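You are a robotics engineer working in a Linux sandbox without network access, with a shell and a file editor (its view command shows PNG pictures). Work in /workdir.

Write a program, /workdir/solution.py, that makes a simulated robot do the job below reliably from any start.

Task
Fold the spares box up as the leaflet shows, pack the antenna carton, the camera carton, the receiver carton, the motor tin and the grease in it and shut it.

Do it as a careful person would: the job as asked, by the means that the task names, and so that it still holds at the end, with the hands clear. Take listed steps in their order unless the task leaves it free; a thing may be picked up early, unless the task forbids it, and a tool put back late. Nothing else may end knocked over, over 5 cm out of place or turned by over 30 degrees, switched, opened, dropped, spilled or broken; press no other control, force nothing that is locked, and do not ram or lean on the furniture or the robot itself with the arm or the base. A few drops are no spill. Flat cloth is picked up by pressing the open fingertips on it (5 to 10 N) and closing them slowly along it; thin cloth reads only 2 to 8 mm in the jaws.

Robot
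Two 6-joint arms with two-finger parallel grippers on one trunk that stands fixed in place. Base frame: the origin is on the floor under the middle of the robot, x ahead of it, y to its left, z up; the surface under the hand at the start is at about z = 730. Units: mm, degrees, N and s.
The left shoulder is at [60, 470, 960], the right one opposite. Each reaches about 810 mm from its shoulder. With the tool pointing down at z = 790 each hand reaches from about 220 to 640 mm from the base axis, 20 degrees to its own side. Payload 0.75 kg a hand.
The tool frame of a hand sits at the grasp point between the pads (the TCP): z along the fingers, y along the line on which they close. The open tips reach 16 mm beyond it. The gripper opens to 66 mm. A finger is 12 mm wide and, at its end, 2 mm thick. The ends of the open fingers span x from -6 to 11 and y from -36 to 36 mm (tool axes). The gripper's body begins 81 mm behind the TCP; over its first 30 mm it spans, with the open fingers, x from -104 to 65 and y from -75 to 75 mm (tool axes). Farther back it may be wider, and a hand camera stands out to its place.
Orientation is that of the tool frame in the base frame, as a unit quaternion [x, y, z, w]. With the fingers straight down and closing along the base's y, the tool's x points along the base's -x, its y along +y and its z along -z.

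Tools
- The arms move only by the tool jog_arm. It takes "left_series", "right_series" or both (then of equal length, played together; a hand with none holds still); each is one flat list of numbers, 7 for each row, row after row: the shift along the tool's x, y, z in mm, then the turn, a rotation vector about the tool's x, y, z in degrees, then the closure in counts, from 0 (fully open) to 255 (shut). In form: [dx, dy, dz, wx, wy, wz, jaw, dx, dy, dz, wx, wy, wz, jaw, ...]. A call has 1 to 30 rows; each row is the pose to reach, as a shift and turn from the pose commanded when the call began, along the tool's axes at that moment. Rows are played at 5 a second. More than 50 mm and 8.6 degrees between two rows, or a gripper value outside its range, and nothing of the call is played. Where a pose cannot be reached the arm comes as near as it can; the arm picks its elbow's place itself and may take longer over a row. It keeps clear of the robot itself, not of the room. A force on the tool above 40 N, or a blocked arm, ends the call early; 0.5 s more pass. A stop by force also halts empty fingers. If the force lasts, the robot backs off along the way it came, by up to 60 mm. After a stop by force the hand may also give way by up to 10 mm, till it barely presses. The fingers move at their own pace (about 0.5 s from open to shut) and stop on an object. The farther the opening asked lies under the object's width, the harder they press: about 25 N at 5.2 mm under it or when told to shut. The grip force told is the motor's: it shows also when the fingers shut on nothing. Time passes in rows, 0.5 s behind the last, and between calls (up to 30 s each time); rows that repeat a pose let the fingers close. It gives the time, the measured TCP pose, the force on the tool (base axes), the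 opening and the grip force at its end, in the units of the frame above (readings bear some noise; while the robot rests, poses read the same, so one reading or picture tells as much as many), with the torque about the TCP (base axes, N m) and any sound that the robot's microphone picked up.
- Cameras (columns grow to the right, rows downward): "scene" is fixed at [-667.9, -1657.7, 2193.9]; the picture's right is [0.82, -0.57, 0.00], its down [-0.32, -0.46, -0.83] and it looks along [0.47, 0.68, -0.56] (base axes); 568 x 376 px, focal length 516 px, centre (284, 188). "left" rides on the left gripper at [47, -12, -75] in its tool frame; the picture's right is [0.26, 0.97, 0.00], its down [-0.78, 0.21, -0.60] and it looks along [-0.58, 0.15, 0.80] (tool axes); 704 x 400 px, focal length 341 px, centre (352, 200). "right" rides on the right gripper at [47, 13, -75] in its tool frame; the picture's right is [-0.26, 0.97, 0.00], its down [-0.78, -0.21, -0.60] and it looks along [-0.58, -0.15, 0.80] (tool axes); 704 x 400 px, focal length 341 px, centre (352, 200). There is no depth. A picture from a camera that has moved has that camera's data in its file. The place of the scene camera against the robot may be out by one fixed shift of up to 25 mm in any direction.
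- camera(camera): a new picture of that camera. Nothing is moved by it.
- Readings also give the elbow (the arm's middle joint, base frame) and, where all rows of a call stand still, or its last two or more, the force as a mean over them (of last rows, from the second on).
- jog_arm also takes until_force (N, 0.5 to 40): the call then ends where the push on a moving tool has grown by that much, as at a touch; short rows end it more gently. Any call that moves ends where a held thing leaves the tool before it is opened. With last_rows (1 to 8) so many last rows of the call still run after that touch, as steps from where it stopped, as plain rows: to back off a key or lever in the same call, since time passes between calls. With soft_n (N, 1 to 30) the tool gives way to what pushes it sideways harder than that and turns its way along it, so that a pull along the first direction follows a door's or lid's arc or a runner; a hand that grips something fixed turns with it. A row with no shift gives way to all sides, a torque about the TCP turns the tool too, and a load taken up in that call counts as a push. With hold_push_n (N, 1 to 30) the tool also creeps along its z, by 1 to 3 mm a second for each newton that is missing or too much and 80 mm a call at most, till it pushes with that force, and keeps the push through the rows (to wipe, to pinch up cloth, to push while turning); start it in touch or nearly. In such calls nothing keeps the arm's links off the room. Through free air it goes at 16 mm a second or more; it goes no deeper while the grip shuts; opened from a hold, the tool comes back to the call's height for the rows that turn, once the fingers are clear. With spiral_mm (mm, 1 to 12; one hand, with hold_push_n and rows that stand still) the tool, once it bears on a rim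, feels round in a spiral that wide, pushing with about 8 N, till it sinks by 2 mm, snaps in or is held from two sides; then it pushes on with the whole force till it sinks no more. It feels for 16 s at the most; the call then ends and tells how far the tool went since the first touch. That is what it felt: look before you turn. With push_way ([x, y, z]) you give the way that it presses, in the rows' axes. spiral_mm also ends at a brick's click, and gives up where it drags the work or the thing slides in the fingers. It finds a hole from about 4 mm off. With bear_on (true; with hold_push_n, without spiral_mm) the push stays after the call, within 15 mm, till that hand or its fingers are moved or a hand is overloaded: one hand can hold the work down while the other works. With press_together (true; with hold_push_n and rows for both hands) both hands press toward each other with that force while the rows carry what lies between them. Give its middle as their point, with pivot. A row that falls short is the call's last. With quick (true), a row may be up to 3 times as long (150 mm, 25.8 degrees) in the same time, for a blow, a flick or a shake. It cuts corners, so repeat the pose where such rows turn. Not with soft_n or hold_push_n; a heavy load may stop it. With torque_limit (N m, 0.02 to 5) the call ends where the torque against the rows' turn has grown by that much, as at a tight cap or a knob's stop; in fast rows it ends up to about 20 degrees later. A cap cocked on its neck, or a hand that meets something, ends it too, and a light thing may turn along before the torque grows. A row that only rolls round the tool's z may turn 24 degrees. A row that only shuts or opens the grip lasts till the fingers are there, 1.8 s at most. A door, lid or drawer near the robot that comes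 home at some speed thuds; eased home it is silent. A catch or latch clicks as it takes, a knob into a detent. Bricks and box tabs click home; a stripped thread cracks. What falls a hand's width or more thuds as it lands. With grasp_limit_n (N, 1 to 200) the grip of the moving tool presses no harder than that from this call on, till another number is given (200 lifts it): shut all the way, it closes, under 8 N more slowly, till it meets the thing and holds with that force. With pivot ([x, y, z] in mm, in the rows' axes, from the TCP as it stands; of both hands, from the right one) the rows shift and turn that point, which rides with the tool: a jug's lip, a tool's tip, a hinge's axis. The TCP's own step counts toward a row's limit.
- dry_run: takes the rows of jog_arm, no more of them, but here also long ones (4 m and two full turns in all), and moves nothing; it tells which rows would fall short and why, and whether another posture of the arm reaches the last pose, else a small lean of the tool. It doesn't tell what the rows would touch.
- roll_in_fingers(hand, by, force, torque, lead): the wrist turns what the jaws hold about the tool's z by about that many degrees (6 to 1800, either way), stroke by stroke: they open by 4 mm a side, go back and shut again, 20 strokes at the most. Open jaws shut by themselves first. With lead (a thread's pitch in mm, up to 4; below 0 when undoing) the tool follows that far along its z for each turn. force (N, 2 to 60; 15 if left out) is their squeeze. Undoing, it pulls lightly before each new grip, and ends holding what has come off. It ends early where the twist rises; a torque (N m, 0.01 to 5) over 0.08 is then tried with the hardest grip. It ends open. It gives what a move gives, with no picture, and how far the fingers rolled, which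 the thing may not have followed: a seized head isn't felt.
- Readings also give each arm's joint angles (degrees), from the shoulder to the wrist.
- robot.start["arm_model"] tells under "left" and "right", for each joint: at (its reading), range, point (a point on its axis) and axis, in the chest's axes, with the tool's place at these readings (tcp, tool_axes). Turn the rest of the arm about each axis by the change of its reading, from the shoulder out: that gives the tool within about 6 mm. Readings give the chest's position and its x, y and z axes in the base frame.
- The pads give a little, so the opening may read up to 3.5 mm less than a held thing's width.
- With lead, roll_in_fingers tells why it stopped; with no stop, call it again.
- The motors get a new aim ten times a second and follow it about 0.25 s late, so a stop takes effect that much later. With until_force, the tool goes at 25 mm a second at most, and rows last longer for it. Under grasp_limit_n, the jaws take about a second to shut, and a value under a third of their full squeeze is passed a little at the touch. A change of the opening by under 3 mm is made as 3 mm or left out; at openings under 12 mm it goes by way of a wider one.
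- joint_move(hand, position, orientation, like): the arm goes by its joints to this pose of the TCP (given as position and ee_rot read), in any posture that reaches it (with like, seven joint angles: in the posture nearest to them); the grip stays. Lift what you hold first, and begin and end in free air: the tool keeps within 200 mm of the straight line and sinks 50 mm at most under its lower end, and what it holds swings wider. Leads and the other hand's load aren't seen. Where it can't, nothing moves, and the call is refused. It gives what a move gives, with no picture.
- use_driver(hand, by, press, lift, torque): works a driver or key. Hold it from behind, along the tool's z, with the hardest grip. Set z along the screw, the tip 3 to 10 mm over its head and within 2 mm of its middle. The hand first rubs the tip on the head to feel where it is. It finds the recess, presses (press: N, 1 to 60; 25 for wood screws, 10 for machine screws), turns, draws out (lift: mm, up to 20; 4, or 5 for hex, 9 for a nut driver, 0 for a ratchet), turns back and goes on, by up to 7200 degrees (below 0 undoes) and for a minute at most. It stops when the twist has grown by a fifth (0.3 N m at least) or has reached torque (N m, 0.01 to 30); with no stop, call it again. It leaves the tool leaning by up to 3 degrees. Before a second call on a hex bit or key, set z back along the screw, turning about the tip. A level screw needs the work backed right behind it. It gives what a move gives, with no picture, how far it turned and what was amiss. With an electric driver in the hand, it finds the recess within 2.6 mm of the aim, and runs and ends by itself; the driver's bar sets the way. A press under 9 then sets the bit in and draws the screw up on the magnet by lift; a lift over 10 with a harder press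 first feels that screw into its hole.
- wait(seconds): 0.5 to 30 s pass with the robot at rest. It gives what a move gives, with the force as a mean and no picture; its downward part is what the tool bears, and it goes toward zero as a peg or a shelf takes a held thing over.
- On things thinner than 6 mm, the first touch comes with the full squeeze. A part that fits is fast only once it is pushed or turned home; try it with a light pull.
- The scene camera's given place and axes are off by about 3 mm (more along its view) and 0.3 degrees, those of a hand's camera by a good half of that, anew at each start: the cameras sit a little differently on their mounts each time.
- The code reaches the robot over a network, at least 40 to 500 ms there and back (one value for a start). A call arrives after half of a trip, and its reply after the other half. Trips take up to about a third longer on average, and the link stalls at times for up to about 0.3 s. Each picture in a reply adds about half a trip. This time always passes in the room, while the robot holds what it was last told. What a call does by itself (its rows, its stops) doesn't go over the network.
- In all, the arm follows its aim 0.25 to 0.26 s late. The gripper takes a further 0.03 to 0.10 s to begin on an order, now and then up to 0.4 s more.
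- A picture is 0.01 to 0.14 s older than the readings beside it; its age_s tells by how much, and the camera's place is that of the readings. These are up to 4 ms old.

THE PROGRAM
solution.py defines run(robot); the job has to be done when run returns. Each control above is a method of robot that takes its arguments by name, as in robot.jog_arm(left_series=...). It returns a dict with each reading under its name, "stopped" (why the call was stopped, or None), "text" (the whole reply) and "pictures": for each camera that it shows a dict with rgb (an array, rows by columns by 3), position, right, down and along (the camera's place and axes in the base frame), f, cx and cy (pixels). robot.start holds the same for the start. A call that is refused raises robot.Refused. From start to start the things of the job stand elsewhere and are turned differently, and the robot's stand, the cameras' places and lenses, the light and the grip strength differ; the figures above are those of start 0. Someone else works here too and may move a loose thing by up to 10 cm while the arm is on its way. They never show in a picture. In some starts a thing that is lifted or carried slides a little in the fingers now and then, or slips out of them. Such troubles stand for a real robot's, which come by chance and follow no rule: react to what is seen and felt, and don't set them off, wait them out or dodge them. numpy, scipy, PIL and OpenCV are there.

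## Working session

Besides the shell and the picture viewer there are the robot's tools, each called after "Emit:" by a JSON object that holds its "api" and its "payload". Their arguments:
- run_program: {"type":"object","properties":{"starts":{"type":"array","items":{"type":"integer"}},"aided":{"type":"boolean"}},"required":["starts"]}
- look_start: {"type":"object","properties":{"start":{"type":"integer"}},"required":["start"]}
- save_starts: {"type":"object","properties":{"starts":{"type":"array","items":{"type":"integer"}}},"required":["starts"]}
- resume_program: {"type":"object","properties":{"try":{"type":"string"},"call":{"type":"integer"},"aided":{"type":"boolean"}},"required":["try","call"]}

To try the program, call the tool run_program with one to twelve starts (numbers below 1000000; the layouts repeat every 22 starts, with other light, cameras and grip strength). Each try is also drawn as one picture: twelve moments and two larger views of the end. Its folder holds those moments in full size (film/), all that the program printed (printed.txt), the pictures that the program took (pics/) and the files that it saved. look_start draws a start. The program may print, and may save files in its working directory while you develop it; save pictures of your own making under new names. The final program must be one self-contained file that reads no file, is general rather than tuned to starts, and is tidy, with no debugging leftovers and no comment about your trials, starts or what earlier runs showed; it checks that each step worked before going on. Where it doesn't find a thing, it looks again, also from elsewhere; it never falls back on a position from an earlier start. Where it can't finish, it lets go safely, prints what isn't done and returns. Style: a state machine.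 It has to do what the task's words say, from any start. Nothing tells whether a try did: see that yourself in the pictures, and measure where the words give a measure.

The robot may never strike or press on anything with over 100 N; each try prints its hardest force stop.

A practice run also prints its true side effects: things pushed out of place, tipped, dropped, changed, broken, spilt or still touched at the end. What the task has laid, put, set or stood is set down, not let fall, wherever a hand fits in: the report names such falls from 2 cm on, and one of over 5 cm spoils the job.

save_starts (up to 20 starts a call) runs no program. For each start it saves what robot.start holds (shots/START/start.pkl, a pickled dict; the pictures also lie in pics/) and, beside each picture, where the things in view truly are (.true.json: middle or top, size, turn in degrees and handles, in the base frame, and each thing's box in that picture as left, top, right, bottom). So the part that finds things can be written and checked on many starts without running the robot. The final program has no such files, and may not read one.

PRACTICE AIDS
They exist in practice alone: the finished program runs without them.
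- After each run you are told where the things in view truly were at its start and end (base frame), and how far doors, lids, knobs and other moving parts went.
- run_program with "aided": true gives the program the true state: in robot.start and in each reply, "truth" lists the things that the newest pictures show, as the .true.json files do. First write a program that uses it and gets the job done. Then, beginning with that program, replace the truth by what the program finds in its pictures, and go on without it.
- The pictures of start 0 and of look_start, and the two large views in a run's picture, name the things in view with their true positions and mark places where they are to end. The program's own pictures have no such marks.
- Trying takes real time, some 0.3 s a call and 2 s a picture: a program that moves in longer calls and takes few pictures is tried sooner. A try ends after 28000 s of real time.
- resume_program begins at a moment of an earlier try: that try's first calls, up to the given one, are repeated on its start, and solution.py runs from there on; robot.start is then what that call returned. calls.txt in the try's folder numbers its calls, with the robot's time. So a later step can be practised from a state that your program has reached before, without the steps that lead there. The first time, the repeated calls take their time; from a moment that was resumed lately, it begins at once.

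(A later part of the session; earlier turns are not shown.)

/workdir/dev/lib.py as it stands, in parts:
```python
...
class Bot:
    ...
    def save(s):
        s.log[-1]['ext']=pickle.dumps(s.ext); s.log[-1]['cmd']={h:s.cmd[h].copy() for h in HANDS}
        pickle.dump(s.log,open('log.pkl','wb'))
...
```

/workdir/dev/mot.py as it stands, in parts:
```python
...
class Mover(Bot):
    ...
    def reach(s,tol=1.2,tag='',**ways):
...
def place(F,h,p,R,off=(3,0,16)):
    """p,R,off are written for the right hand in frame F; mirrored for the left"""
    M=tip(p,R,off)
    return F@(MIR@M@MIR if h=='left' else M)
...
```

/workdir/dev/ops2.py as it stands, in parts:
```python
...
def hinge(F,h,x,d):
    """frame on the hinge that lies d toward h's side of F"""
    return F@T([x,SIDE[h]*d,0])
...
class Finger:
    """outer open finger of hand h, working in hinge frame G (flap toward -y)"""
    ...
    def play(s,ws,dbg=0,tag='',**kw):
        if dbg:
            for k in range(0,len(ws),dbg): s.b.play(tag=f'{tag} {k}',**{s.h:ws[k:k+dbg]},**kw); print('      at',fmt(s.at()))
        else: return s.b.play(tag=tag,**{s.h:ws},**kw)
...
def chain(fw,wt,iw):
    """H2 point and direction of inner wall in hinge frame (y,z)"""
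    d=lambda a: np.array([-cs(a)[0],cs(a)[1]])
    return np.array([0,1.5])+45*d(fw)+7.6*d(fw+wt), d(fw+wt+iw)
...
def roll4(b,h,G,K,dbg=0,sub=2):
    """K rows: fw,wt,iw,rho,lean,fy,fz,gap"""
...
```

Emit:
{"api": "resume_program", "payload": {"try": "028_start6", "call": 212, "aided": true}}

```text
start 6: the program ran to its end; ended at 468 s after 19 calls; force stops 0; side effects: none; picture: runs/029_start6/film.png
truly, at the start (base frame, mm): spares box middle [322.0, 60.0, 731.0], turned -90.0 degrees; antenna carton middle [547.0, -234.0, 740.0], turned 53.0 degrees; spares box inside top [324.0, 60.0, 733.0], turned -90.0 degrees; camera carton middle [442.0, 286.0, 740.0], turned 54.0 degrees; receiver carton middle [334.0, 242.0, 739.0], turned 167.0 degrees; motor tin middle [316.0, -153.0, 741.0], turned -92.0 degrees; grease middle [427.0, -118.0, 740.0], turned 28.0 degrees; spares box right side middle [321.0, -49.0, 731.0], turned to 0.0 degrees (shut 90.0, open 0.0); spares box right back ear middle [405.0, -50.0, 731.0], turned to 0.0 degrees (shut 90.0, open 0.0); spares box right front ear middle [235.0, -49.0, 731.0], turned to -0.0 degrees (shut 90.0, open 0.0); spares box left side middle [323.0, 169.0, 731.0], turned to 0.0 degrees (shut 90.0, open 0.0); spares box left back ear middle [406.0, 168.0, 731.0], turned to 0.0 degrees (shut 90.0, open 0.0); spares box right lid wing middle [487.0, -40.0, 731.0], turned to 0.0 degrees (shut 90.0, open 0.0); spares box left front ear middle [236.0, 169.0, 731.0], turned to -0.0 degrees (shut 90.0, open 0.0); spares box back wall middle [406.0, 59.0, 731.0], turned to -0.0 degrees (shut 90.0, open 0.0); spares box left lid wing middle [489.0, 157.0, 731.0], turned to 0.0 degrees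 (shut 90.0, open 0.0)
truly, at the end (base frame, mm): spares box middle [342.0, -33.0, 731.0], turned -3.0 degrees; antenna carton middle [547.0, -234.0, 740.0], turned 53.0 degrees; spares box inside top [342.0, -32.0, 733.0], turned -3.0 degrees; camera carton middle [487.0, 301.0, 740.0], turned 53.0 degrees; receiver carton middle [495.0, 382.0, 739.0], turned 166.0 degrees; motor tin middle [440.0, -332.0, 741.0], turned -92.0 degrees; grease middle [509.0, -333.0, 740.0], turned 27.0 degrees; spares box inner wall middle [339.0, -107.0, 787.0], turned to 69.4 degrees (shut 90.0, open 0.0); spares box back wall middle [346.0, 51.0, 731.0], turned to -0.0 degrees (shut 90.0, open 0.0); spares box wall top middle [338.0, -124.0, 770.0], turned to 20.9 degrees (shut 90.0, open 0.0); spares box left back ear middle [281.0, 33.0, 757.0], turned to 77.3 degrees (shut 90.0, open 0.0); spares box right back ear middle [407.0, 26.0, 755.0], turned to 80.4 degrees (shut 90.0, open 0.0); spares box front wall middle [339.0, -109.0, 749.0], turned to 51.5 degrees (shut 90.0, open 0.0); spares box right front ear middle [399.0, -97.0, 755.0], turned to 85.1 degrees (shut 90.0, open 0.0); spares box left side middle [253.0, -29.0, 754.0], turned to 83.6 degrees (shut 90.0, open 0.0); spares box right side middle [430.0, -37.0, 754.0], turned to 87.2 degrees (shut 90.0, open 0.0)
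truly, parts that move: spares box right side turns from 90 (shut) to 0 (open) degrees: 0 at the start, 0 to 87.2 on the way, 87.2 at the end; spares box right back ear turns from 90 (shut) to 0 (open) degrees: 0 at the start, 0 to 80.6 on the way, 80.4 at the end; spares box right front ear turns from 90 (shut) to 0 (open) degrees: -0 at the start, -0 to 95.9 on the way, 85.1 at the end; spares box left side turns from 90 (shut) to 0 (open) degrees: 0 at the start, 0 to 87 on the way, 83.6 at the end; spares box left back ear turns from 90 (shut) to 0 (open) degrees: 0 at the start, 0 to 77.5 on the way, 77.3 at the end; spares box right lid wing turns from 90 (shut) to 0 (open) degrees: 0 at the start, 0 to 5.4 on the way, 5.3 at the end; spares box left front ear turns from 90 (shut) to 0 (open) degrees: -0 at the start, -0 to 92.2 on the way, 82.3 at the end; spares box back wall turns from 90 (shut) to 0 (open) degrees: -0 at the start, -0.4 to 0.8 on the way, -0 at the end
#214 pinch |R e=[1.3 0.2 -0.8] F=[-4 -5 4] g=2 IW=-1 WT=-0 FW=42
#215 crease |R e=[2.5 2.2 3.6] F=[-3 -4 4] g=2 IW=63 WT=13 FW=22
#216 back |R e=[-2.4 -1.2 -1.4] F=[4 4 -4] g=20 IW=30 WT=1 FW=32
#219 upright 0 |R e=[-1.1 2.0 1.2] F=[-5 -7 1] g=54 IW=37 WT=4 FW=90 RFE=90 LFE=90 RS=82 LS=76
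      at [-1.1 -35.7 62.1]
#220 roll 0 |R e=[-1.2 2.7 -0.9] F=[-3 -6 4] g=54 WT=8 IW=52 RFE=91 LFE=92
      at [-1.2 -27.7 54.1]
#221 roll 1 |R e=[-1.3 1.5 -2.6] F=[-4 -7 9] g=54 WT=10 IW=68 FW=91 RFE=94
      at [-1.5 -23.3 45.3]
#222 roll 2 |R e=[-1.2 -1.6 -2.5] F=[-5 -10 11] g=54 IW=80 LS=78
      at [-1.4 -22.2 40.5]
#223 roll 3 |R e=[0.1 0.8 0.7] F=[-5 -11 16] g=50 WT=12 IW=86 RFE=96
      at [0.1 -15.2 38.2]
#224 roll 4 |R e=[0.7 3.4 2.7] F=[-3 -7 17] g=51 IW=94 RFE=94 LS=80
      at [0.6 -11.4 33.2]
#225 roll 5 |R e=[0.9 5.7 2.9] F=[1 -2 14] g=45 WT=14 IW=102 RFE=92 LS=81
      at [0.7 -7.0 27.2]
#226 roll 6 |R e=[0.6 6.9 3.9] F=[-1 -2 14] g=41 IW=107 WT=16 RFE=91
      at [0.4 -4.6 24.7]
#227 roll 7 |R e=[0.0 0.0 0.0] F=[-1 -3 4] g=33 STOPPED stopped in row 1 (right hand): the held thing left the tool; the comma IW=112 WT=24 FW=89 RFE=89 LFE=89 LS=84 RS=84
      at [0.4 -2.4 21.7]
#228 roll 8 |R e=[2.5 4.4 6.3] F=[-5 -7 6] g=25 box=[340 -31 732]@90 IW=117 WT=28 LS=85
      at [2.6 -1.0 23.6]
#229 roll 9 |R e=[4.8 2.6 8.5] F=[-7 -11 5] g=20 box=[343 -30 732]@90 tilt=1 WT=33 IW=120 RS=86
      at [4.9 0.3 25.0]
#230 squeeze |R e=[3.6 1.8 6.9] F=[-3 -7 1] g=11 box=[343 -30 732]@89 WT=47 IW=124 FW=90 LS=87 RS=87
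#231 open |R e=[3.6 2.0 5.1] F=[-0 0 -5] g=18 box=[342 -33 731]@87 IW=70 WT=21 FW=52 RFE=85 LFE=82 LS=84
```

```bash
cd /workdir
cat >> dev/ops2.py <<'EOF'
def crease_top(b,h,G,fw0=41,fw1=14,top=92,rho=1,dbg=0):
    def P(fw,wt,rho=rho,gap=None):
        p,d=chain(fw,wt,0); p=p+(rho-7.6)*d
        return W(place(G,h,[0,*p],Rx(90-fw-wt)@DOWN),gap)
    b.reach(**{h:[P(fw0,0,85,30),P(fw0,0,62)]})
    b.play(step=10,tag='pinch',**{h:[P(fw0,0),W(None,0),W(None,0),W(None,0)]})
    ws=[P(fw0+(fw1-fw0)*t,top*t) for t in np.linspace(0,1,13)[1:]]
    Finger(b,h,G).play(ws,dbg,'crease')
    b.play(tag='back',**{h:[P(fw0-10,45),P(fw0-10,45,gap=20),P(fw0-10,45,gap=20),P(fw0-10,45,75)]})
EOF
cat > solution.py <<'EOF'
import sys; sys.path.insert(0,'/workdir/dev')
from ops2 import *
def run(robot):
    b=Mover(robot,('028_start6',212))
    try:
        h='right'; G=hinge(b.box()@T(R=Rz(-90)),h,0,61.5)
        crease_top(b,h,G,dbg=4)
        roll4(b,h,G,[[30,42,0,26,15,0,0,54],[82,55,3,26,15,3,0,54],[84,75,10,26,15,2,-5,54],[86,80,25,26,12,1,-8,52],[88,82,45,27,10,0,-8,46],[89,85,65,28,6,0,-6,34],[90,88,82,30,3,0,-2,14]],dbg=1)
    finally: b.save()
EOF
```

```text
(no output)
```

Emit:
{"api": "resume_program", "payload": {"try": "028_start6", "call": 212, "aided": true}}

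```text
start 6: the program ran to its end; ended at 470 s after 22 calls; force stops 0; side effects: spares box is still touched; picture: runs/030_start6/film.png
truly, at the start (base frame, mm): spares box middle [322.0, 60.0, 731.0], turned -90.0 degrees; antenna carton middle [547.0, -234.0, 740.0], turned 53.0 degrees; spares box inside top [324.0, 60.0, 733.0], turned -90.0 degrees; camera carton middle [442.0, 286.0, 740.0], turned 54.0 degrees; receiver carton middle [334.0, 242.0, 739.0], turned 167.0 degrees; motor tin middle [316.0, -153.0, 741.0], turned -92.0 degrees; grease middle [427.0, -118.0, 740.0], turned 28.0 degrees; spares box right side middle [321.0, -49.0, 731.0], turned to 0.0 degrees (shut 90.0, open 0.0); spares box right back ear middle [405.0, -50.0, 731.0], turned to 0.0 degrees (shut 90.0, open 0.0); spares box right front ear middle [235.0, -49.0, 731.0], turned to -0.0 degrees (shut 90.0, open 0.0); spares box left side middle [323.0, 169.0, 731.0], turned to 0.0 degrees (shut 90.0, open 0.0); spares box left back ear middle [406.0, 168.0, 731.0], turned to 0.0 degrees (shut 90.0, open 0.0); spares box right lid wing middle [487.0, -40.0, 731.0], turned to 0.0 degrees (shut 90.0, open 0.0); spares box left front ear middle [236.0, 169.0, 731.0], turned to -0.0 degrees (shut 90.0, open 0.0); spares box back wall middle [406.0, 59.0, 731.0], turned to -0.0 degrees (shut 90.0, open 0.0); spares box left lid wing middle [489.0, 157.0, 731.0], turned to 0.0 degrees (shut 90.0, open 0.0)
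truly, at the end (base frame, mm): spares box middle [340.0, -33.0, 731.0], turned -1.0 degrees; antenna carton middle [547.0, -234.0, 740.0], turned 53.0 degrees; spares box inside top [340.0, -32.0, 733.0], turned -1.0 degrees; camera carton middle [487.0, 301.0, 740.0], turned 53.0 degrees; receiver carton middle [495.0, 382.0, 739.0], turned 166.0 degrees; motor tin middle [440.0, -332.0, 741.0], turned -92.0 degrees; grease middle [509.0, -333.0, 740.0], turned 27.0 degrees; spares box inner wall middle [338.0, -103.0, 786.0], turned to 38.3 degrees (shut 90.0, open 0.0); spares box back wall middle [342.0, 51.0, 732.0], turned to 0.5 degrees (shut 90.0, open 0.0); spares box wall top middle [338.0, -122.0, 770.0], turned to 54.4 degrees (shut 90.0, open 0.0); spares box front wall middle [338.0, -109.0, 749.0], turned to 50.8 degrees (shut 90.0, open 0.0); spares box right back ear middle [404.0, 28.0, 755.0], turned to 80.4 degrees (shut 90.0, open 0.0); spares box left back ear middle [277.0, 32.0, 756.0], turned to 77.3 degrees (shut 90.0, open 0.0); spares box right front ear middle [397.0, -95.0, 755.0], turned to 85.4 degrees (shut 90.0, open 0.0); spares box left side middle [251.0, -31.0, 754.0], turned to 83.7 degrees (shut 90.0, open 0.0); spares box right side middle [427.0, -35.0, 754.0], turned to 87.7 degrees (shut 90.0, open 0.0)
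truly, parts that move: spares box right side turns from 90 (shut) to 0 (open) degrees: 0 at the start, 0 to 87.7 on the way, 87.7 at the end; spares box right back ear turns from 90 (shut) to 0 (open) degrees: 0 at the start, 0 to 80.5 on the way, 80.4 at the end; spares box right front ear turns from 90 (shut) to 0 (open) degrees: -0 at the start, -0 to 89.5 on the way, 85.4 at the end; spares box left side turns from 90 (shut) to 0 (open) degrees: 0 at the start, 0 to 90 on the way, 83.7 at the end; spares box left back ear turns from 90 (shut) to 0 (open) degrees: 0 at the start, 0 to 77.4 on the way, 77.3 at the end; spares box right lid wing turns from 90 (shut) to 0 (open) degrees: 0 at the start, 0 to 0 on the way, 0 at the end; spares box left front ear turns from 90 (shut) to 0 (open) degrees: -0 at the start, -0 to 97.3 on the way, 82.7 at the end; spares box back wall turns from 90 (shut) to 0 (open) degrees: -0 at the start, -0 to 0.5 on the way, 0.5 at the end
#214 pinch |R e=[0.8 -0.1 -0.5] F=[-4 -5 4] g=2 IW=0 WT=-1 FW=43
#215 crease 0 |R e=[2.3 4.0 5.9] F=[0 2 -1] g=2 IW=4 WT=14
      at [2.4 -35.5 31.6]
#216 crease 4 |R e=[2.4 2.1 3.8] F=[-3 -3 5] g=2 WT=50 FW=29
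      at [2.5 -40.5 23.7]
#217 crease 8 |R e=[2.6 1.4 3.8] F=[-1 -4 6] g=2 WT=81 FW=20
      at [2.6 -43.1 17.4]
#218 back |R e=[-3.4 -2.2 -2.1] F=[4 5 -2] g=20 IW=1 WT=40 FW=30
#222 upright 0 |R e=[-0.4 3.3 1.9] F=[-5 -7 3] g=54 IW=3 WT=54 FW=82 RFE=88 LFE=92 RS=82
      at [-0.4 -31.9 57.5]
#223 roll 0 |R e=[-0.4 3.3 0.9] F=[-4 -6 3] g=54 WT=64 IW=7 LFE=95
      at [-0.3 -26.3 50.2]
#224 roll 1 |R e=[-0.6 3.2 -1.5] F=[-2 -4 6] g=54 box=[339 -32 731]@89 WT=78 IW=9 LFE=97 LS=84
      at [-0.6 -22.3 40.5]
#225 roll 2 |R e=[-0.5 0.8 -3.4] F=[-2 -4 5] g=54 WT=89 LFE=93 LS=88
      at [-0.7 -23.0 35.1]
#226 roll 3 |R e=[-0.5 -0.1 -2.6] F=[-4 -6 10] g=51 WT=92 IW=16 FW=80 LFE=90 LS=90
      at [-0.6 -21.2 32.2]
#227 roll 4 |R e=[-0.1 -0.5 -3.7] F=[-3 -5 10] g=48 WT=81 IW=42 FW=82
      at [-0.1 -19.0 26.8]
#228 roll 5 |R e=[-0.2 -0.6 -5.0] F=[-2 -2 6] g=46 WT=83 FW=86 IW=50 RFE=89
      at [-0.3 -17.5 21.3]
#229 roll 6 |R e=[-1.4 -0.9 -5.5] F=[-4 -2 5] g=40 WT=91 FW=88 IW=52
      at [-1.4 -14.8 18.1]
#230 roll 7 |R e=[-1.9 1.1 -4.1] F=[-3 -4 5] g=35 WT=97
      at [-1.9 -10.8 16.9]
#231 roll 8 |R e=[-2.2 1.5 -2.3] F=[-6 -7 8] g=24 IW=57
      at [-2.3 -3.8 16.5]
#232 roll 9 |R e=[0.9 1.0 0.9] F=[-9 -15 6] g=19 box=[341 -31 731]@90 IW=66 WT=94
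      at [0.6 -1.0 17.6]
#233 squeeze |R e=[1.1 2.8 1.8] F=[-5 -8 4] g=17 IW=77 WT=86
#234 open |R e=[0.5 -0.7 -2.7] F=[0 0 -5] g=18 box=[340 -33 731]@89 IW=39 WT=56 FW=53 RFE=86 LFE=83 LS=84
```

```bash
cd /workdir; ls; wc -l dev/*.py
```

```text
dev
pics
runs
shots
solution.py
start0
   24 dev/ident.py
   60 dev/kin.py
  126 dev/lib.py
   12 dev/mont.py
   95 dev/mot.py
   50 dev/ops.py
  163 dev/ops2.py
   16 dev/stiff.py
   12 dev/summ.py
   19 dev/v.py
   23 dev/vis0.py
  600 total
```

```bash
cd /workdir; cat dev/kin.py dev/lib.py dev/mot.py
```

```text
import numpy as np
from scipy.spatial.transform import Rotation as Rot
def T(p=(0,0,0),R=None):
    M=np.eye(4); M[:3,3]=p
    if R is not None: M[:3,:3]=R
    return M
def inv(M):
    return T(-M[:3,:3].T@M[:3,3],M[:3,:3].T)
def rv(v): return Rot.from_rotvec(np.asarray(v,float),degrees=True).as_matrix()
def Rx(a): return rv([a,0,0])
def Ry(a): return rv([0,a,0])
def Rz(a): return rv([0,0,a])
def logR(R): return Rot.from_matrix(R).as_rotvec(degrees=True)
def ap(M,P): return np.asarray(P,float)@M[:3,:3].T+M[:3,3]
def unit(v): v=np.asarray(v,float); return v/np.linalg.norm(v)
SH={'left':np.array([60,470,960.]),'right':np.array([60,-470,960.])}
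UP=np.array([59.55,0,300.]); FA=300.; WR=199.7
def fk(h,q,frames=False):
    # q: 6 readings (waist, shoulder, elbow, roll, pitch, wrist roll)
    s=-1 if h=='left' else 1
    M1=T(SH[h],Rz(-q[0] if h=='left' else q[0]))
    M2=M1@T(R=Ry(q[1]))
    M3=M2@T(UP,Ry(q[2]-90))
    M4=M3@T([FA,0,0],Rx(s*q[3]))
    M5=M4@T(R=Ry(q[4]))
    M6=M5@T([WR,0,0],Rx(s*q[5]))
    M=M6@T(R=np.array([[0,0,1],[0,1,0],[-1,0,0.]]))
    return (M,[M1,M2,M3,M4,M5,M6]) if frames else M
if __name__=='__main__':
    np.set_printoptions(precision=3,suppress=True)
    print(fk('left',[31.1,2.15,93.49,0.03,85.23,30.88]))
    print(fk('right',[-32.93,3.4,101.75,-0.03,76.48,-32.84]))
    print(fk('left',[39.6, 27.6, 86.6, 15.2, 86.4, 36.4]), Rot.from_quat([-0.005, 0.976, 0.009, -0.218]).as_matrix())
    print(fk('left',[34.6, 41.9, 46.6, -8.8, 79.6, 35.6]), Rot.from_quat([-0.003, 0.992, 0.003, 0.13]).as_matrix())
LIM=np.array([[-175,175],[-104,70],[2,178],[-175,175],[-105,126],[-175,175.]])
TOOL=np.array([[0,0,1],[0,1,0],[-1,0,0.]])
L1=np.linalg.norm(UP); A1=np.degrees(np.arctan2(UP[0],UP[2]))
def ik(h,M,like=None):
    """returns q (6) or None"""
    s=-1 if h=='left' else 1
    w=M[:3,3]-WR*M[:3,2]-SH[h]
    yaw=np.degrees(np.arctan2(w[1],w[0])); r=np.hypot(w[0],w[1]); d=np.hypot(r,w[2])
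    if d>L1+FA-0.01 or d<20: return None
    al=np.degrees(np.arccos((L1**2+d*d-FA*FA)/(2*L1*d)))
    be=np.degrees(np.arccos((L1**2+FA*FA-d*d)/(2*L1*FA)))
    q1=90-np.degrees(np.arctan2(w[2],r))-al-A1
    q2=180-be+A1
    Rw=(Rz(yaw)@Ry(q1+q2-90)).T@M[:3,:3]@TOOL.T
    a,b,c=Rot.from_matrix(Rw).as_euler('XYX',degrees=True)
    wrap=lambda x:(x+180)%360-180
    sols=[np.array([s*yaw,q1,q2,s*a,b,s*c]),np.array([s*yaw,q1,q2,s*wrap(a+180),-b,s*wrap(c+180)])]
    if like is None: return sols[0]
    return min(sols,key=lambda q:np.abs(q-like).sum())
def margin(q):
    return -99 if q is None else float(np.min(np.minimum(q-LIM[:,0],LIM[:,1]-q)))
def jac(h,q):
    """6x6, per radian of each reading: linear in mm, angular in rad"""
    M,F=fk(h,q,True); s=-1 if h=='left' else 1
    ax=[s*F[0][:3,2],F[1][:3,1],F[2][:3,1],s*F[3][:3,0],F[4][:3,1],s*F[5][:3,0]]
    return np.array([np.r_[np.cross(a,M[:3,3]-f[:3,3]),a] for a,f in zip(ax,F)]).T
import numpy as np, pickle, os, cv2
from kin import *
HANDS=('left','right')
DOWN=np.array([[-1,0,0],[0,1,0],[0,0,-1.]])
def meas(r,h): return T(r[h+'_position'],Rot.from_quat(r[h+'_ee_rot']).as_matrix())
def interp(A,B,t): return T(A[:3,3]*(1-t)+B[:3,3]*t,A[:3,:3]@rv(logR(A[:3,:3].T@B[:3,:3])*t))
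def fmt(v,n=1): return '['+' '.join(f'{x:.{n}f}' for x in np.ravel(v))+']'
SHORT={'left side':'LS','right side':'RS','left front ear':'LFE','right front ear':'RFE','left back ear':'LBE','right back ear':'RBE','front wall':'FW','wall top':'WT','inner wall':'IW','back wall':'BW','lid':'LID','lid flap':'FLAP','left lid wing':'LW','right lid wing':'RW'}
class Bot:
    def __init__(s,robot,resume=None):
        s.robot=robot; s.r=robot.start; s.n=0; s.log=[]; s.things={}; s.verbose=True; s.ext={}
        s.cmd={h:meas(s.r,h) for h in HANDS}; s.jaw={h:0 for h in HANDS}
        if resume:
            d,n=resume
            L=pickle.load(open(f'/workdir/runs/{d}/log.pkl','rb'))
            s.log=[e for e in L if e['n']<=n]; e=s.log[-1]
            s.cmd={h:e['cmd'][h].copy() for h in HANDS}; s.jaw=dict(e['jaw']); s.n=n; s.things=dict(e['things']); s.ext=pickle.loads(e['ext']); s.r=e['last']
        else:
            s._note('start',s.r,{})
    def _note(s,kind,r,kw):
        for t in r.get('truth',[]) or []: s.things[t['name']]=t
        if 'left_position' in r: s.r={k:v for k,v in r.items() if k!='pictures'}
        e=dict(n=s.n,kind=kind,r={k:v for k,v in r.items() if k!='pictures'},cmd={h:s.cmd[h].copy() for h in HANDS},jaw=dict(s.jaw),things=dict(s.things),last=s.r,ext=pickle.dumps(s.ext),pics={})
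        for c,p in (r.get('pictures') or {}).items():
            e['pics'][c]={k:v for k,v in p.items() if k!='rgb'}
            fn=os.path.abspath(f'im_{s.n:03d}_{c}.png'); cv2.imwrite(fn,p['rgb'][...,::-1]); e['pics'][c]['file']=fn
        s.log.append(e)
    def save(s):
        s.log[-1]['ext']=pickle.dumps(s.ext); s.log[-1]['cmd']={h:s.cmd[h].copy() for h in HANDS}
        pickle.dump(s.log,open('log.pkl','wb'))
    def call(s,kind,**kw):
        r=getattr(s.robot,kind)(**kw); s.n+=1
        return r
    def pose(s,h): return meas(s.r,h)
    def q(s,h): return np.array(s.r[h+'_joint angles'])[[0,1,3,4,5,6]]
    def say(s,hands,r,tag=''):
        if not s.verbose: return
        out=f'#{s.n} t={r.get("t")} {tag}'
        for h in hands:
            M=s.pose(h)
            out+=f' | {h[0].upper()} p={fmt(M[:3,3])} e={fmt(M[:3,3]-s.cmd[h][:3,3])} er={fmt(logR(M[:3,:3]@s.cmd[h][:3,:3].T))} F={fmt(r[h+"_wrist_force"])} gap={r[h+"_finger_gap"]}/{r[h+"_grasp_force"]}'
        known=('stopped','text','t','truth','pictures','chest position','chest axes')
        for k,v in r.items():
            if k in known or k.startswith('left_') or k.startswith('right_') or 'joints allow' in k: continue
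            out+=f' !!{k}: {v}'
        if r.get('stopped'): out+=f' STOPPED {r["stopped"]}'
        out+=s.angles(r.get('truth'))
        print(out)
    def rows(s,paths,tag='',**kw):
        """paths: hand -> list of (pose, jaw), one a row"""
        n=max(len(p) for p in paths.values())
        paths={h:list(p)+[p[-1]]*(n-len(p)) for h,p in paths.items()}
        for k in range(0,n,30):
            args={}
            for h,p in paths.items():
                I=inv(s.cmd[h]); flat=[]
                for M,j in p[k:k+30]:
                    D=I@M; flat+=[*D[:3,3],*logR(D[:3,:3]),j]
                args[h+'_series']=[round(float(x),3) for x in flat]
            r=s.call('jog_arm',**args,**kw)
            for h,p in paths.items(): s.cmd[h],s.jaw[h]=p[k:k+30][-1]
            bad=r.get('stopped') or any('out of reach' in x for x in r)
            s.r={k2:v for k2,v in r.items() if k2!='pictures'}
            s.say(paths,r,tag)
            if bad:
                for h in (HANDS if r.get('stopped') else paths): s.cmd[h]=s.pose(h)
            s._note('jog',r,kw)
            if bad: return r
        return r
    def move(s,left=None,right=None,step=25,turn=6,hold=0,tag='',**kw):
        """each: pose, or list of poses / (pose,jaw); waypoints of both hands are paired"""
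        W={}
        for h,w in (('left',left),('right',right)):
            if w is None: continue
            if not isinstance(w,list): w=[w]
            j=s.jaw[h]; cur=s.cmd[h]; W[h]=[]
            for x in w:
                if isinstance(x,tuple):
                    j=x[1]; x=x[0]
                cur=cur if x is None else x
                W[h].append((cur,j))
        m=max(len(w) for w in W.values())
        for h in W: W[h]+=[W[h][-1]]*(m-len(W[h]))
        paths={h:[] for h in W}; cur={h:(s.cmd[h],s.jaw[h]) for h in W}
        for i in range(m):
            n=1
            for h in W:
                D=inv(cur[h][0])@W[h][i][0]
                n=max(n,int(np.ceil(np.linalg.norm(D[:3,3])/step-1e-6)),int(np.ceil(np.linalg.norm(logR(D[:3,:3]))/turn-1e-6)))
            for h in W:
                paths[h]+=[(interp(cur[h][0],W[h][i][0],(k+1)/n),cur[h][1]+(W[h][i][1]-cur[h][1])*(k+1)/n) for k in range(n)]
                cur[h]=W[h][i]
        for h in W: paths[h]+=[paths[h][-1]]*hold
        return s.rows(paths,tag=tag,**kw)
    def jmove(s,h,M):
        q=ik(h,M,s.q(h))
        r=s.call('joint_move',hand=h,position=[float(x) for x in M[:3,3]],orientation=[float(x) for x in Rot.from_matrix(M[:3,:3]).as_quat()],like=[float(x) for x in np.insert(q,2,0)])
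        s.cmd[h]=M.copy(); s._note('jmove',r,{}); s.say([h],r,'jmove'); return r
    def wait(s,t):
        r=s.call('wait',seconds=t); s._note('wait',r,{}); return r
    def go(s,h,w,**kw): return s.move(**{h:w},**kw)
    def cam(s,c):
        r=s.call('camera',camera=c); s._note('cam',r,{})
        if s.verbose: print(f'#{s.n} cam {c}',s.angles(r.get('truth')))
        return r['pictures'][c]
    def angles(s,truth=None):
        out=''
        for t in truth or []:
            n=t['name'][11:]
            if n in SHORT and abs(t['now'])>0.4: out+=f' {SHORT[n]}={t["now"]:.0f}'
            if t['name']=='spares box': out+=f' box={t["centre"]} yaw={t["yaw"]} tilt={t["tilt"]}'
        return out
    def box(s):
        t=s.things['spares box']
        return T([t['centre'][0],t['centre'][1],730],Rz(t['yaw']+90))

def tip(p,R,off=(2.5,0,16)):
    """tool pose that puts the tool point off at p"""
    return T(np.asarray(p,float)-R@np.asarray(off,float),R)
CAM={'left':T([46.5,-13.4,-75.4],np.array([[.2562,-.7773,-.5746],[.9666,.2039,.1552],[-.0035,-.5952,.8036]])),
     'right':T([47.1,12.0,-75.9],np.array([[-.257,-.7748,-.5776],[.9664,-.2061,-.1535],[0,-.5976,.8018]]))}
for _M in CAM.values():
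    _U,_,_V=np.linalg.svd(_M[:3,:3]); _M[:3,:3]=_U@_V
def lookat(h,pos,target,down):
    z=unit(np.array(target,float)-pos); x=unit(np.cross(down,z)); y=np.cross(z,x)
    return T(pos,np.array([x,y,z]).T)@inv(CAM[h])
from lib import *
BIAS=np.array([0,.87,.43,0,0,0]); FRIC=np.array([.14,.68,.5,.2,.28,.25]); STIFF=np.array([1.2,3.5,3.8,0.8,2.3,0.5])
SIDE={'left':1,'right':-1}; OTHER={'left':'right','right':'left'}
MIR=np.diag([1,-1,1,1.])
def jawof(gap): return float(np.clip(255*(1-gap/66),0,255))
class W:
    def __init__(s,M,gap=None,F=(0,0,0)): s.M=M; s.gap=gap; s.F=np.array(F,float)
class Mover(Bot):
    def __init__(s,robot,resume=None):
        super().__init__(robot,resume); s.verbose=False
        if 'arm' not in s.ext:
            s.ext['arm']={h:dict(M=s.pose(h),F=np.zeros(3),gap=66.,sg=np.zeros(6),res=np.zeros(6)) for h in HANDS}
        s.arm=s.ext['arm']
    def qm(s,h):
        q=ik(h,s.pose(h),s.q(h)); return s.q(h) if q is None else q
    def home(s,h,M):
        s.jmove(h,M); s.arm[h].update(M=s.pose(h),F=np.zeros(3))
    def play(s,step=25,turn=6,hold=0,tag='',free=False,opts={},**ways):
        ways={h:[x if isinstance(x,W) else W(x) for x in (w if isinstance(w,list) else [w])] for h,w in ways.items()}
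        m=max(len(w) for w in ways.values()); dense={}; cur={}
        for h,w in ways.items():
            a=s.arm[h]; cur[h]=W(s.pose(h) if free else a['M'],a['gap'],a['F']); dense[h]=[]; prev=cur[h]; out=[]
            for x in w+[w[-1]]*(m-len(w)):
                prev=W(prev.M if x.M is None else x.M,prev.gap if x.gap is None else x.gap,x.F); out.append(prev)
            ways[h]=out
        for i in range(m):
            n=1
            for h in ways:
                D=inv(cur[h].M)@ways[h][i].M
                n=max(n,int(np.ceil(max(np.linalg.norm(D[:3,3])/step,np.linalg.norm(logR(D[:3,:3]))/turn,np.linalg.norm(ways[h][i].F-cur[h].F)/6)-1e-6)))
            for h in ways:
                A,B=cur[h],ways[h][i]
                dense[h]+=[W(interp(A.M,B.M,k/n),A.gap+(B.gap-A.gap)*k/n,A.F+(B.F-A.F)*k/n) for k in range(1,n+1)]
                cur[h]=B
        paths={}; q0={}; qd={}
        for h in ways:
            a=s.arm[h]; q0[h]=s.qm(h); qp=q0[h] if free else ik(h,a['M'],q0[h]); paths[h]=[]
            if qp is None: qp=q0[h]
            for x in dense[h]:
                q=ik(h,x.M,qp)
                if margin(q)<0.5: raise RuntimeError(f'{h} unreachable {fmt(x.M[:3,3])} {q}')
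                a['sg']=np.clip(a['sg']+(q-qp)/0.06,-1,1); qp=q
                qc=q-BIAS-a['res']+FRIC*a['sg']+(jac(h,q)[:3].T@x.F/1000)/STIFF
                paths[h].append((fk(h,qc),jawof(max(x.gap,0))))
            paths[h]+=[paths[h][-1]]*hold; qd[h]=qp
            a.update(M=cur[h].M,gap=cur[h].gap,F=cur[h].F)
        r=s.rows(paths,tag=tag,**opts)
        bad=r.get('stopped') or any('out of reach' in x for x in r)
        for h in (HANDS if r.get('stopped') else ways):
            a=s.arm[h]
            if bad: a.update(M=s.pose(h),F=np.zeros(3))
            elif free:
                q=s.qm(h); ok=(np.abs(a['sg'])>0.99)&(np.abs(qd[h]-q0[h])>0.1)
                a['res']=np.clip(a['res']+np.where(ok,0.8*(q-qd[h]),0),-0.8,0.8)
        s.report(ways,r,tag); s.log[-1]['ext']=pickle.dumps(s.ext)
        return r
    def report(s,hs,r,tag):
        out=f'#{s.n} {tag}'
        for h in hs:
            out+=f' |{h[0].upper()} e={fmt(s.pose(h)[:3,3]-s.arm[h]["M"][:3,3])} F={fmt(r[h+"_wrist_force"],0)} g={r[h+"_finger_gap"]:.0f}'
        known=('stopped','text','t','truth','pictures','chest position','chest axes','stops so far')
        for k,v in r.items():
            if k in known or k.startswith('left_') or k.startswith('right_') or 'joints allow' in k: continue
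            out+=f' !!{k}: {v}'
        if r.get('stopped'): out=out.split(' !!')[0]+f' STOPPED {r["stopped"][:70]}'
        if tag or '!!' in out or 'STOPPED' in out: print(out+s.changes(r))
    def changes(s,r):
        out=''; seen=s.ext.setdefault('seen',{})
        for t in r.get('truth') or []:
            n=t['name'][11:]
            if n in SHORT:
                if abs(t['now']-seen.get(n,0))>1: out+=f' {SHORT[n]}={t["now"]:.0f}'; seen[n]=t['now']
            elif t['name']=='spares box':
                v=(t['centre'],t['yaw'],t['tilt'])
                if v!=seen.get('box'): out+=f' box={fmt(t["centre"],0)}@{t["yaw"]+90:.0f}'+(f' tilt={t["tilt"]}' if t['tilt'] else ''); seen['box']=v
        return out
    def look(s,*cs):
        for c in cs:
            p=s.cam(c); print(f'#{s.n} cam {c}'+s.changes(s.log[-1]['r']))
        return p
    def reach(s,tol=1.2,tag='',**ways):
        kw={k:ways.pop(k) for k in list(ways) if k not in HANDS}
        r=s.play(free=True,**kw,**ways)
        for k in range(2):
            off={h:s.arm[h]['M'] for h in ways if np.linalg.norm(s.pose(h)[:3,3]-s.arm[h]['M'][:3,3])>tol}
            if not off: break
            r=s.play(free=True,**off)
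        if tag: s.report(ways,r,tag)
        return r
def place(F,h,p,R,off=(3,0,16)):
    """p,R,off are written for the right hand in frame F; mirrored for the left"""
    M=tip(p,R,off)
    return F@(MIR@M@MIR if h=='left' else M)
def vec(F,h,v):
    v=np.array(v,float); v[1]*=-SIDE[h]; return F[:3,:3]@v
```

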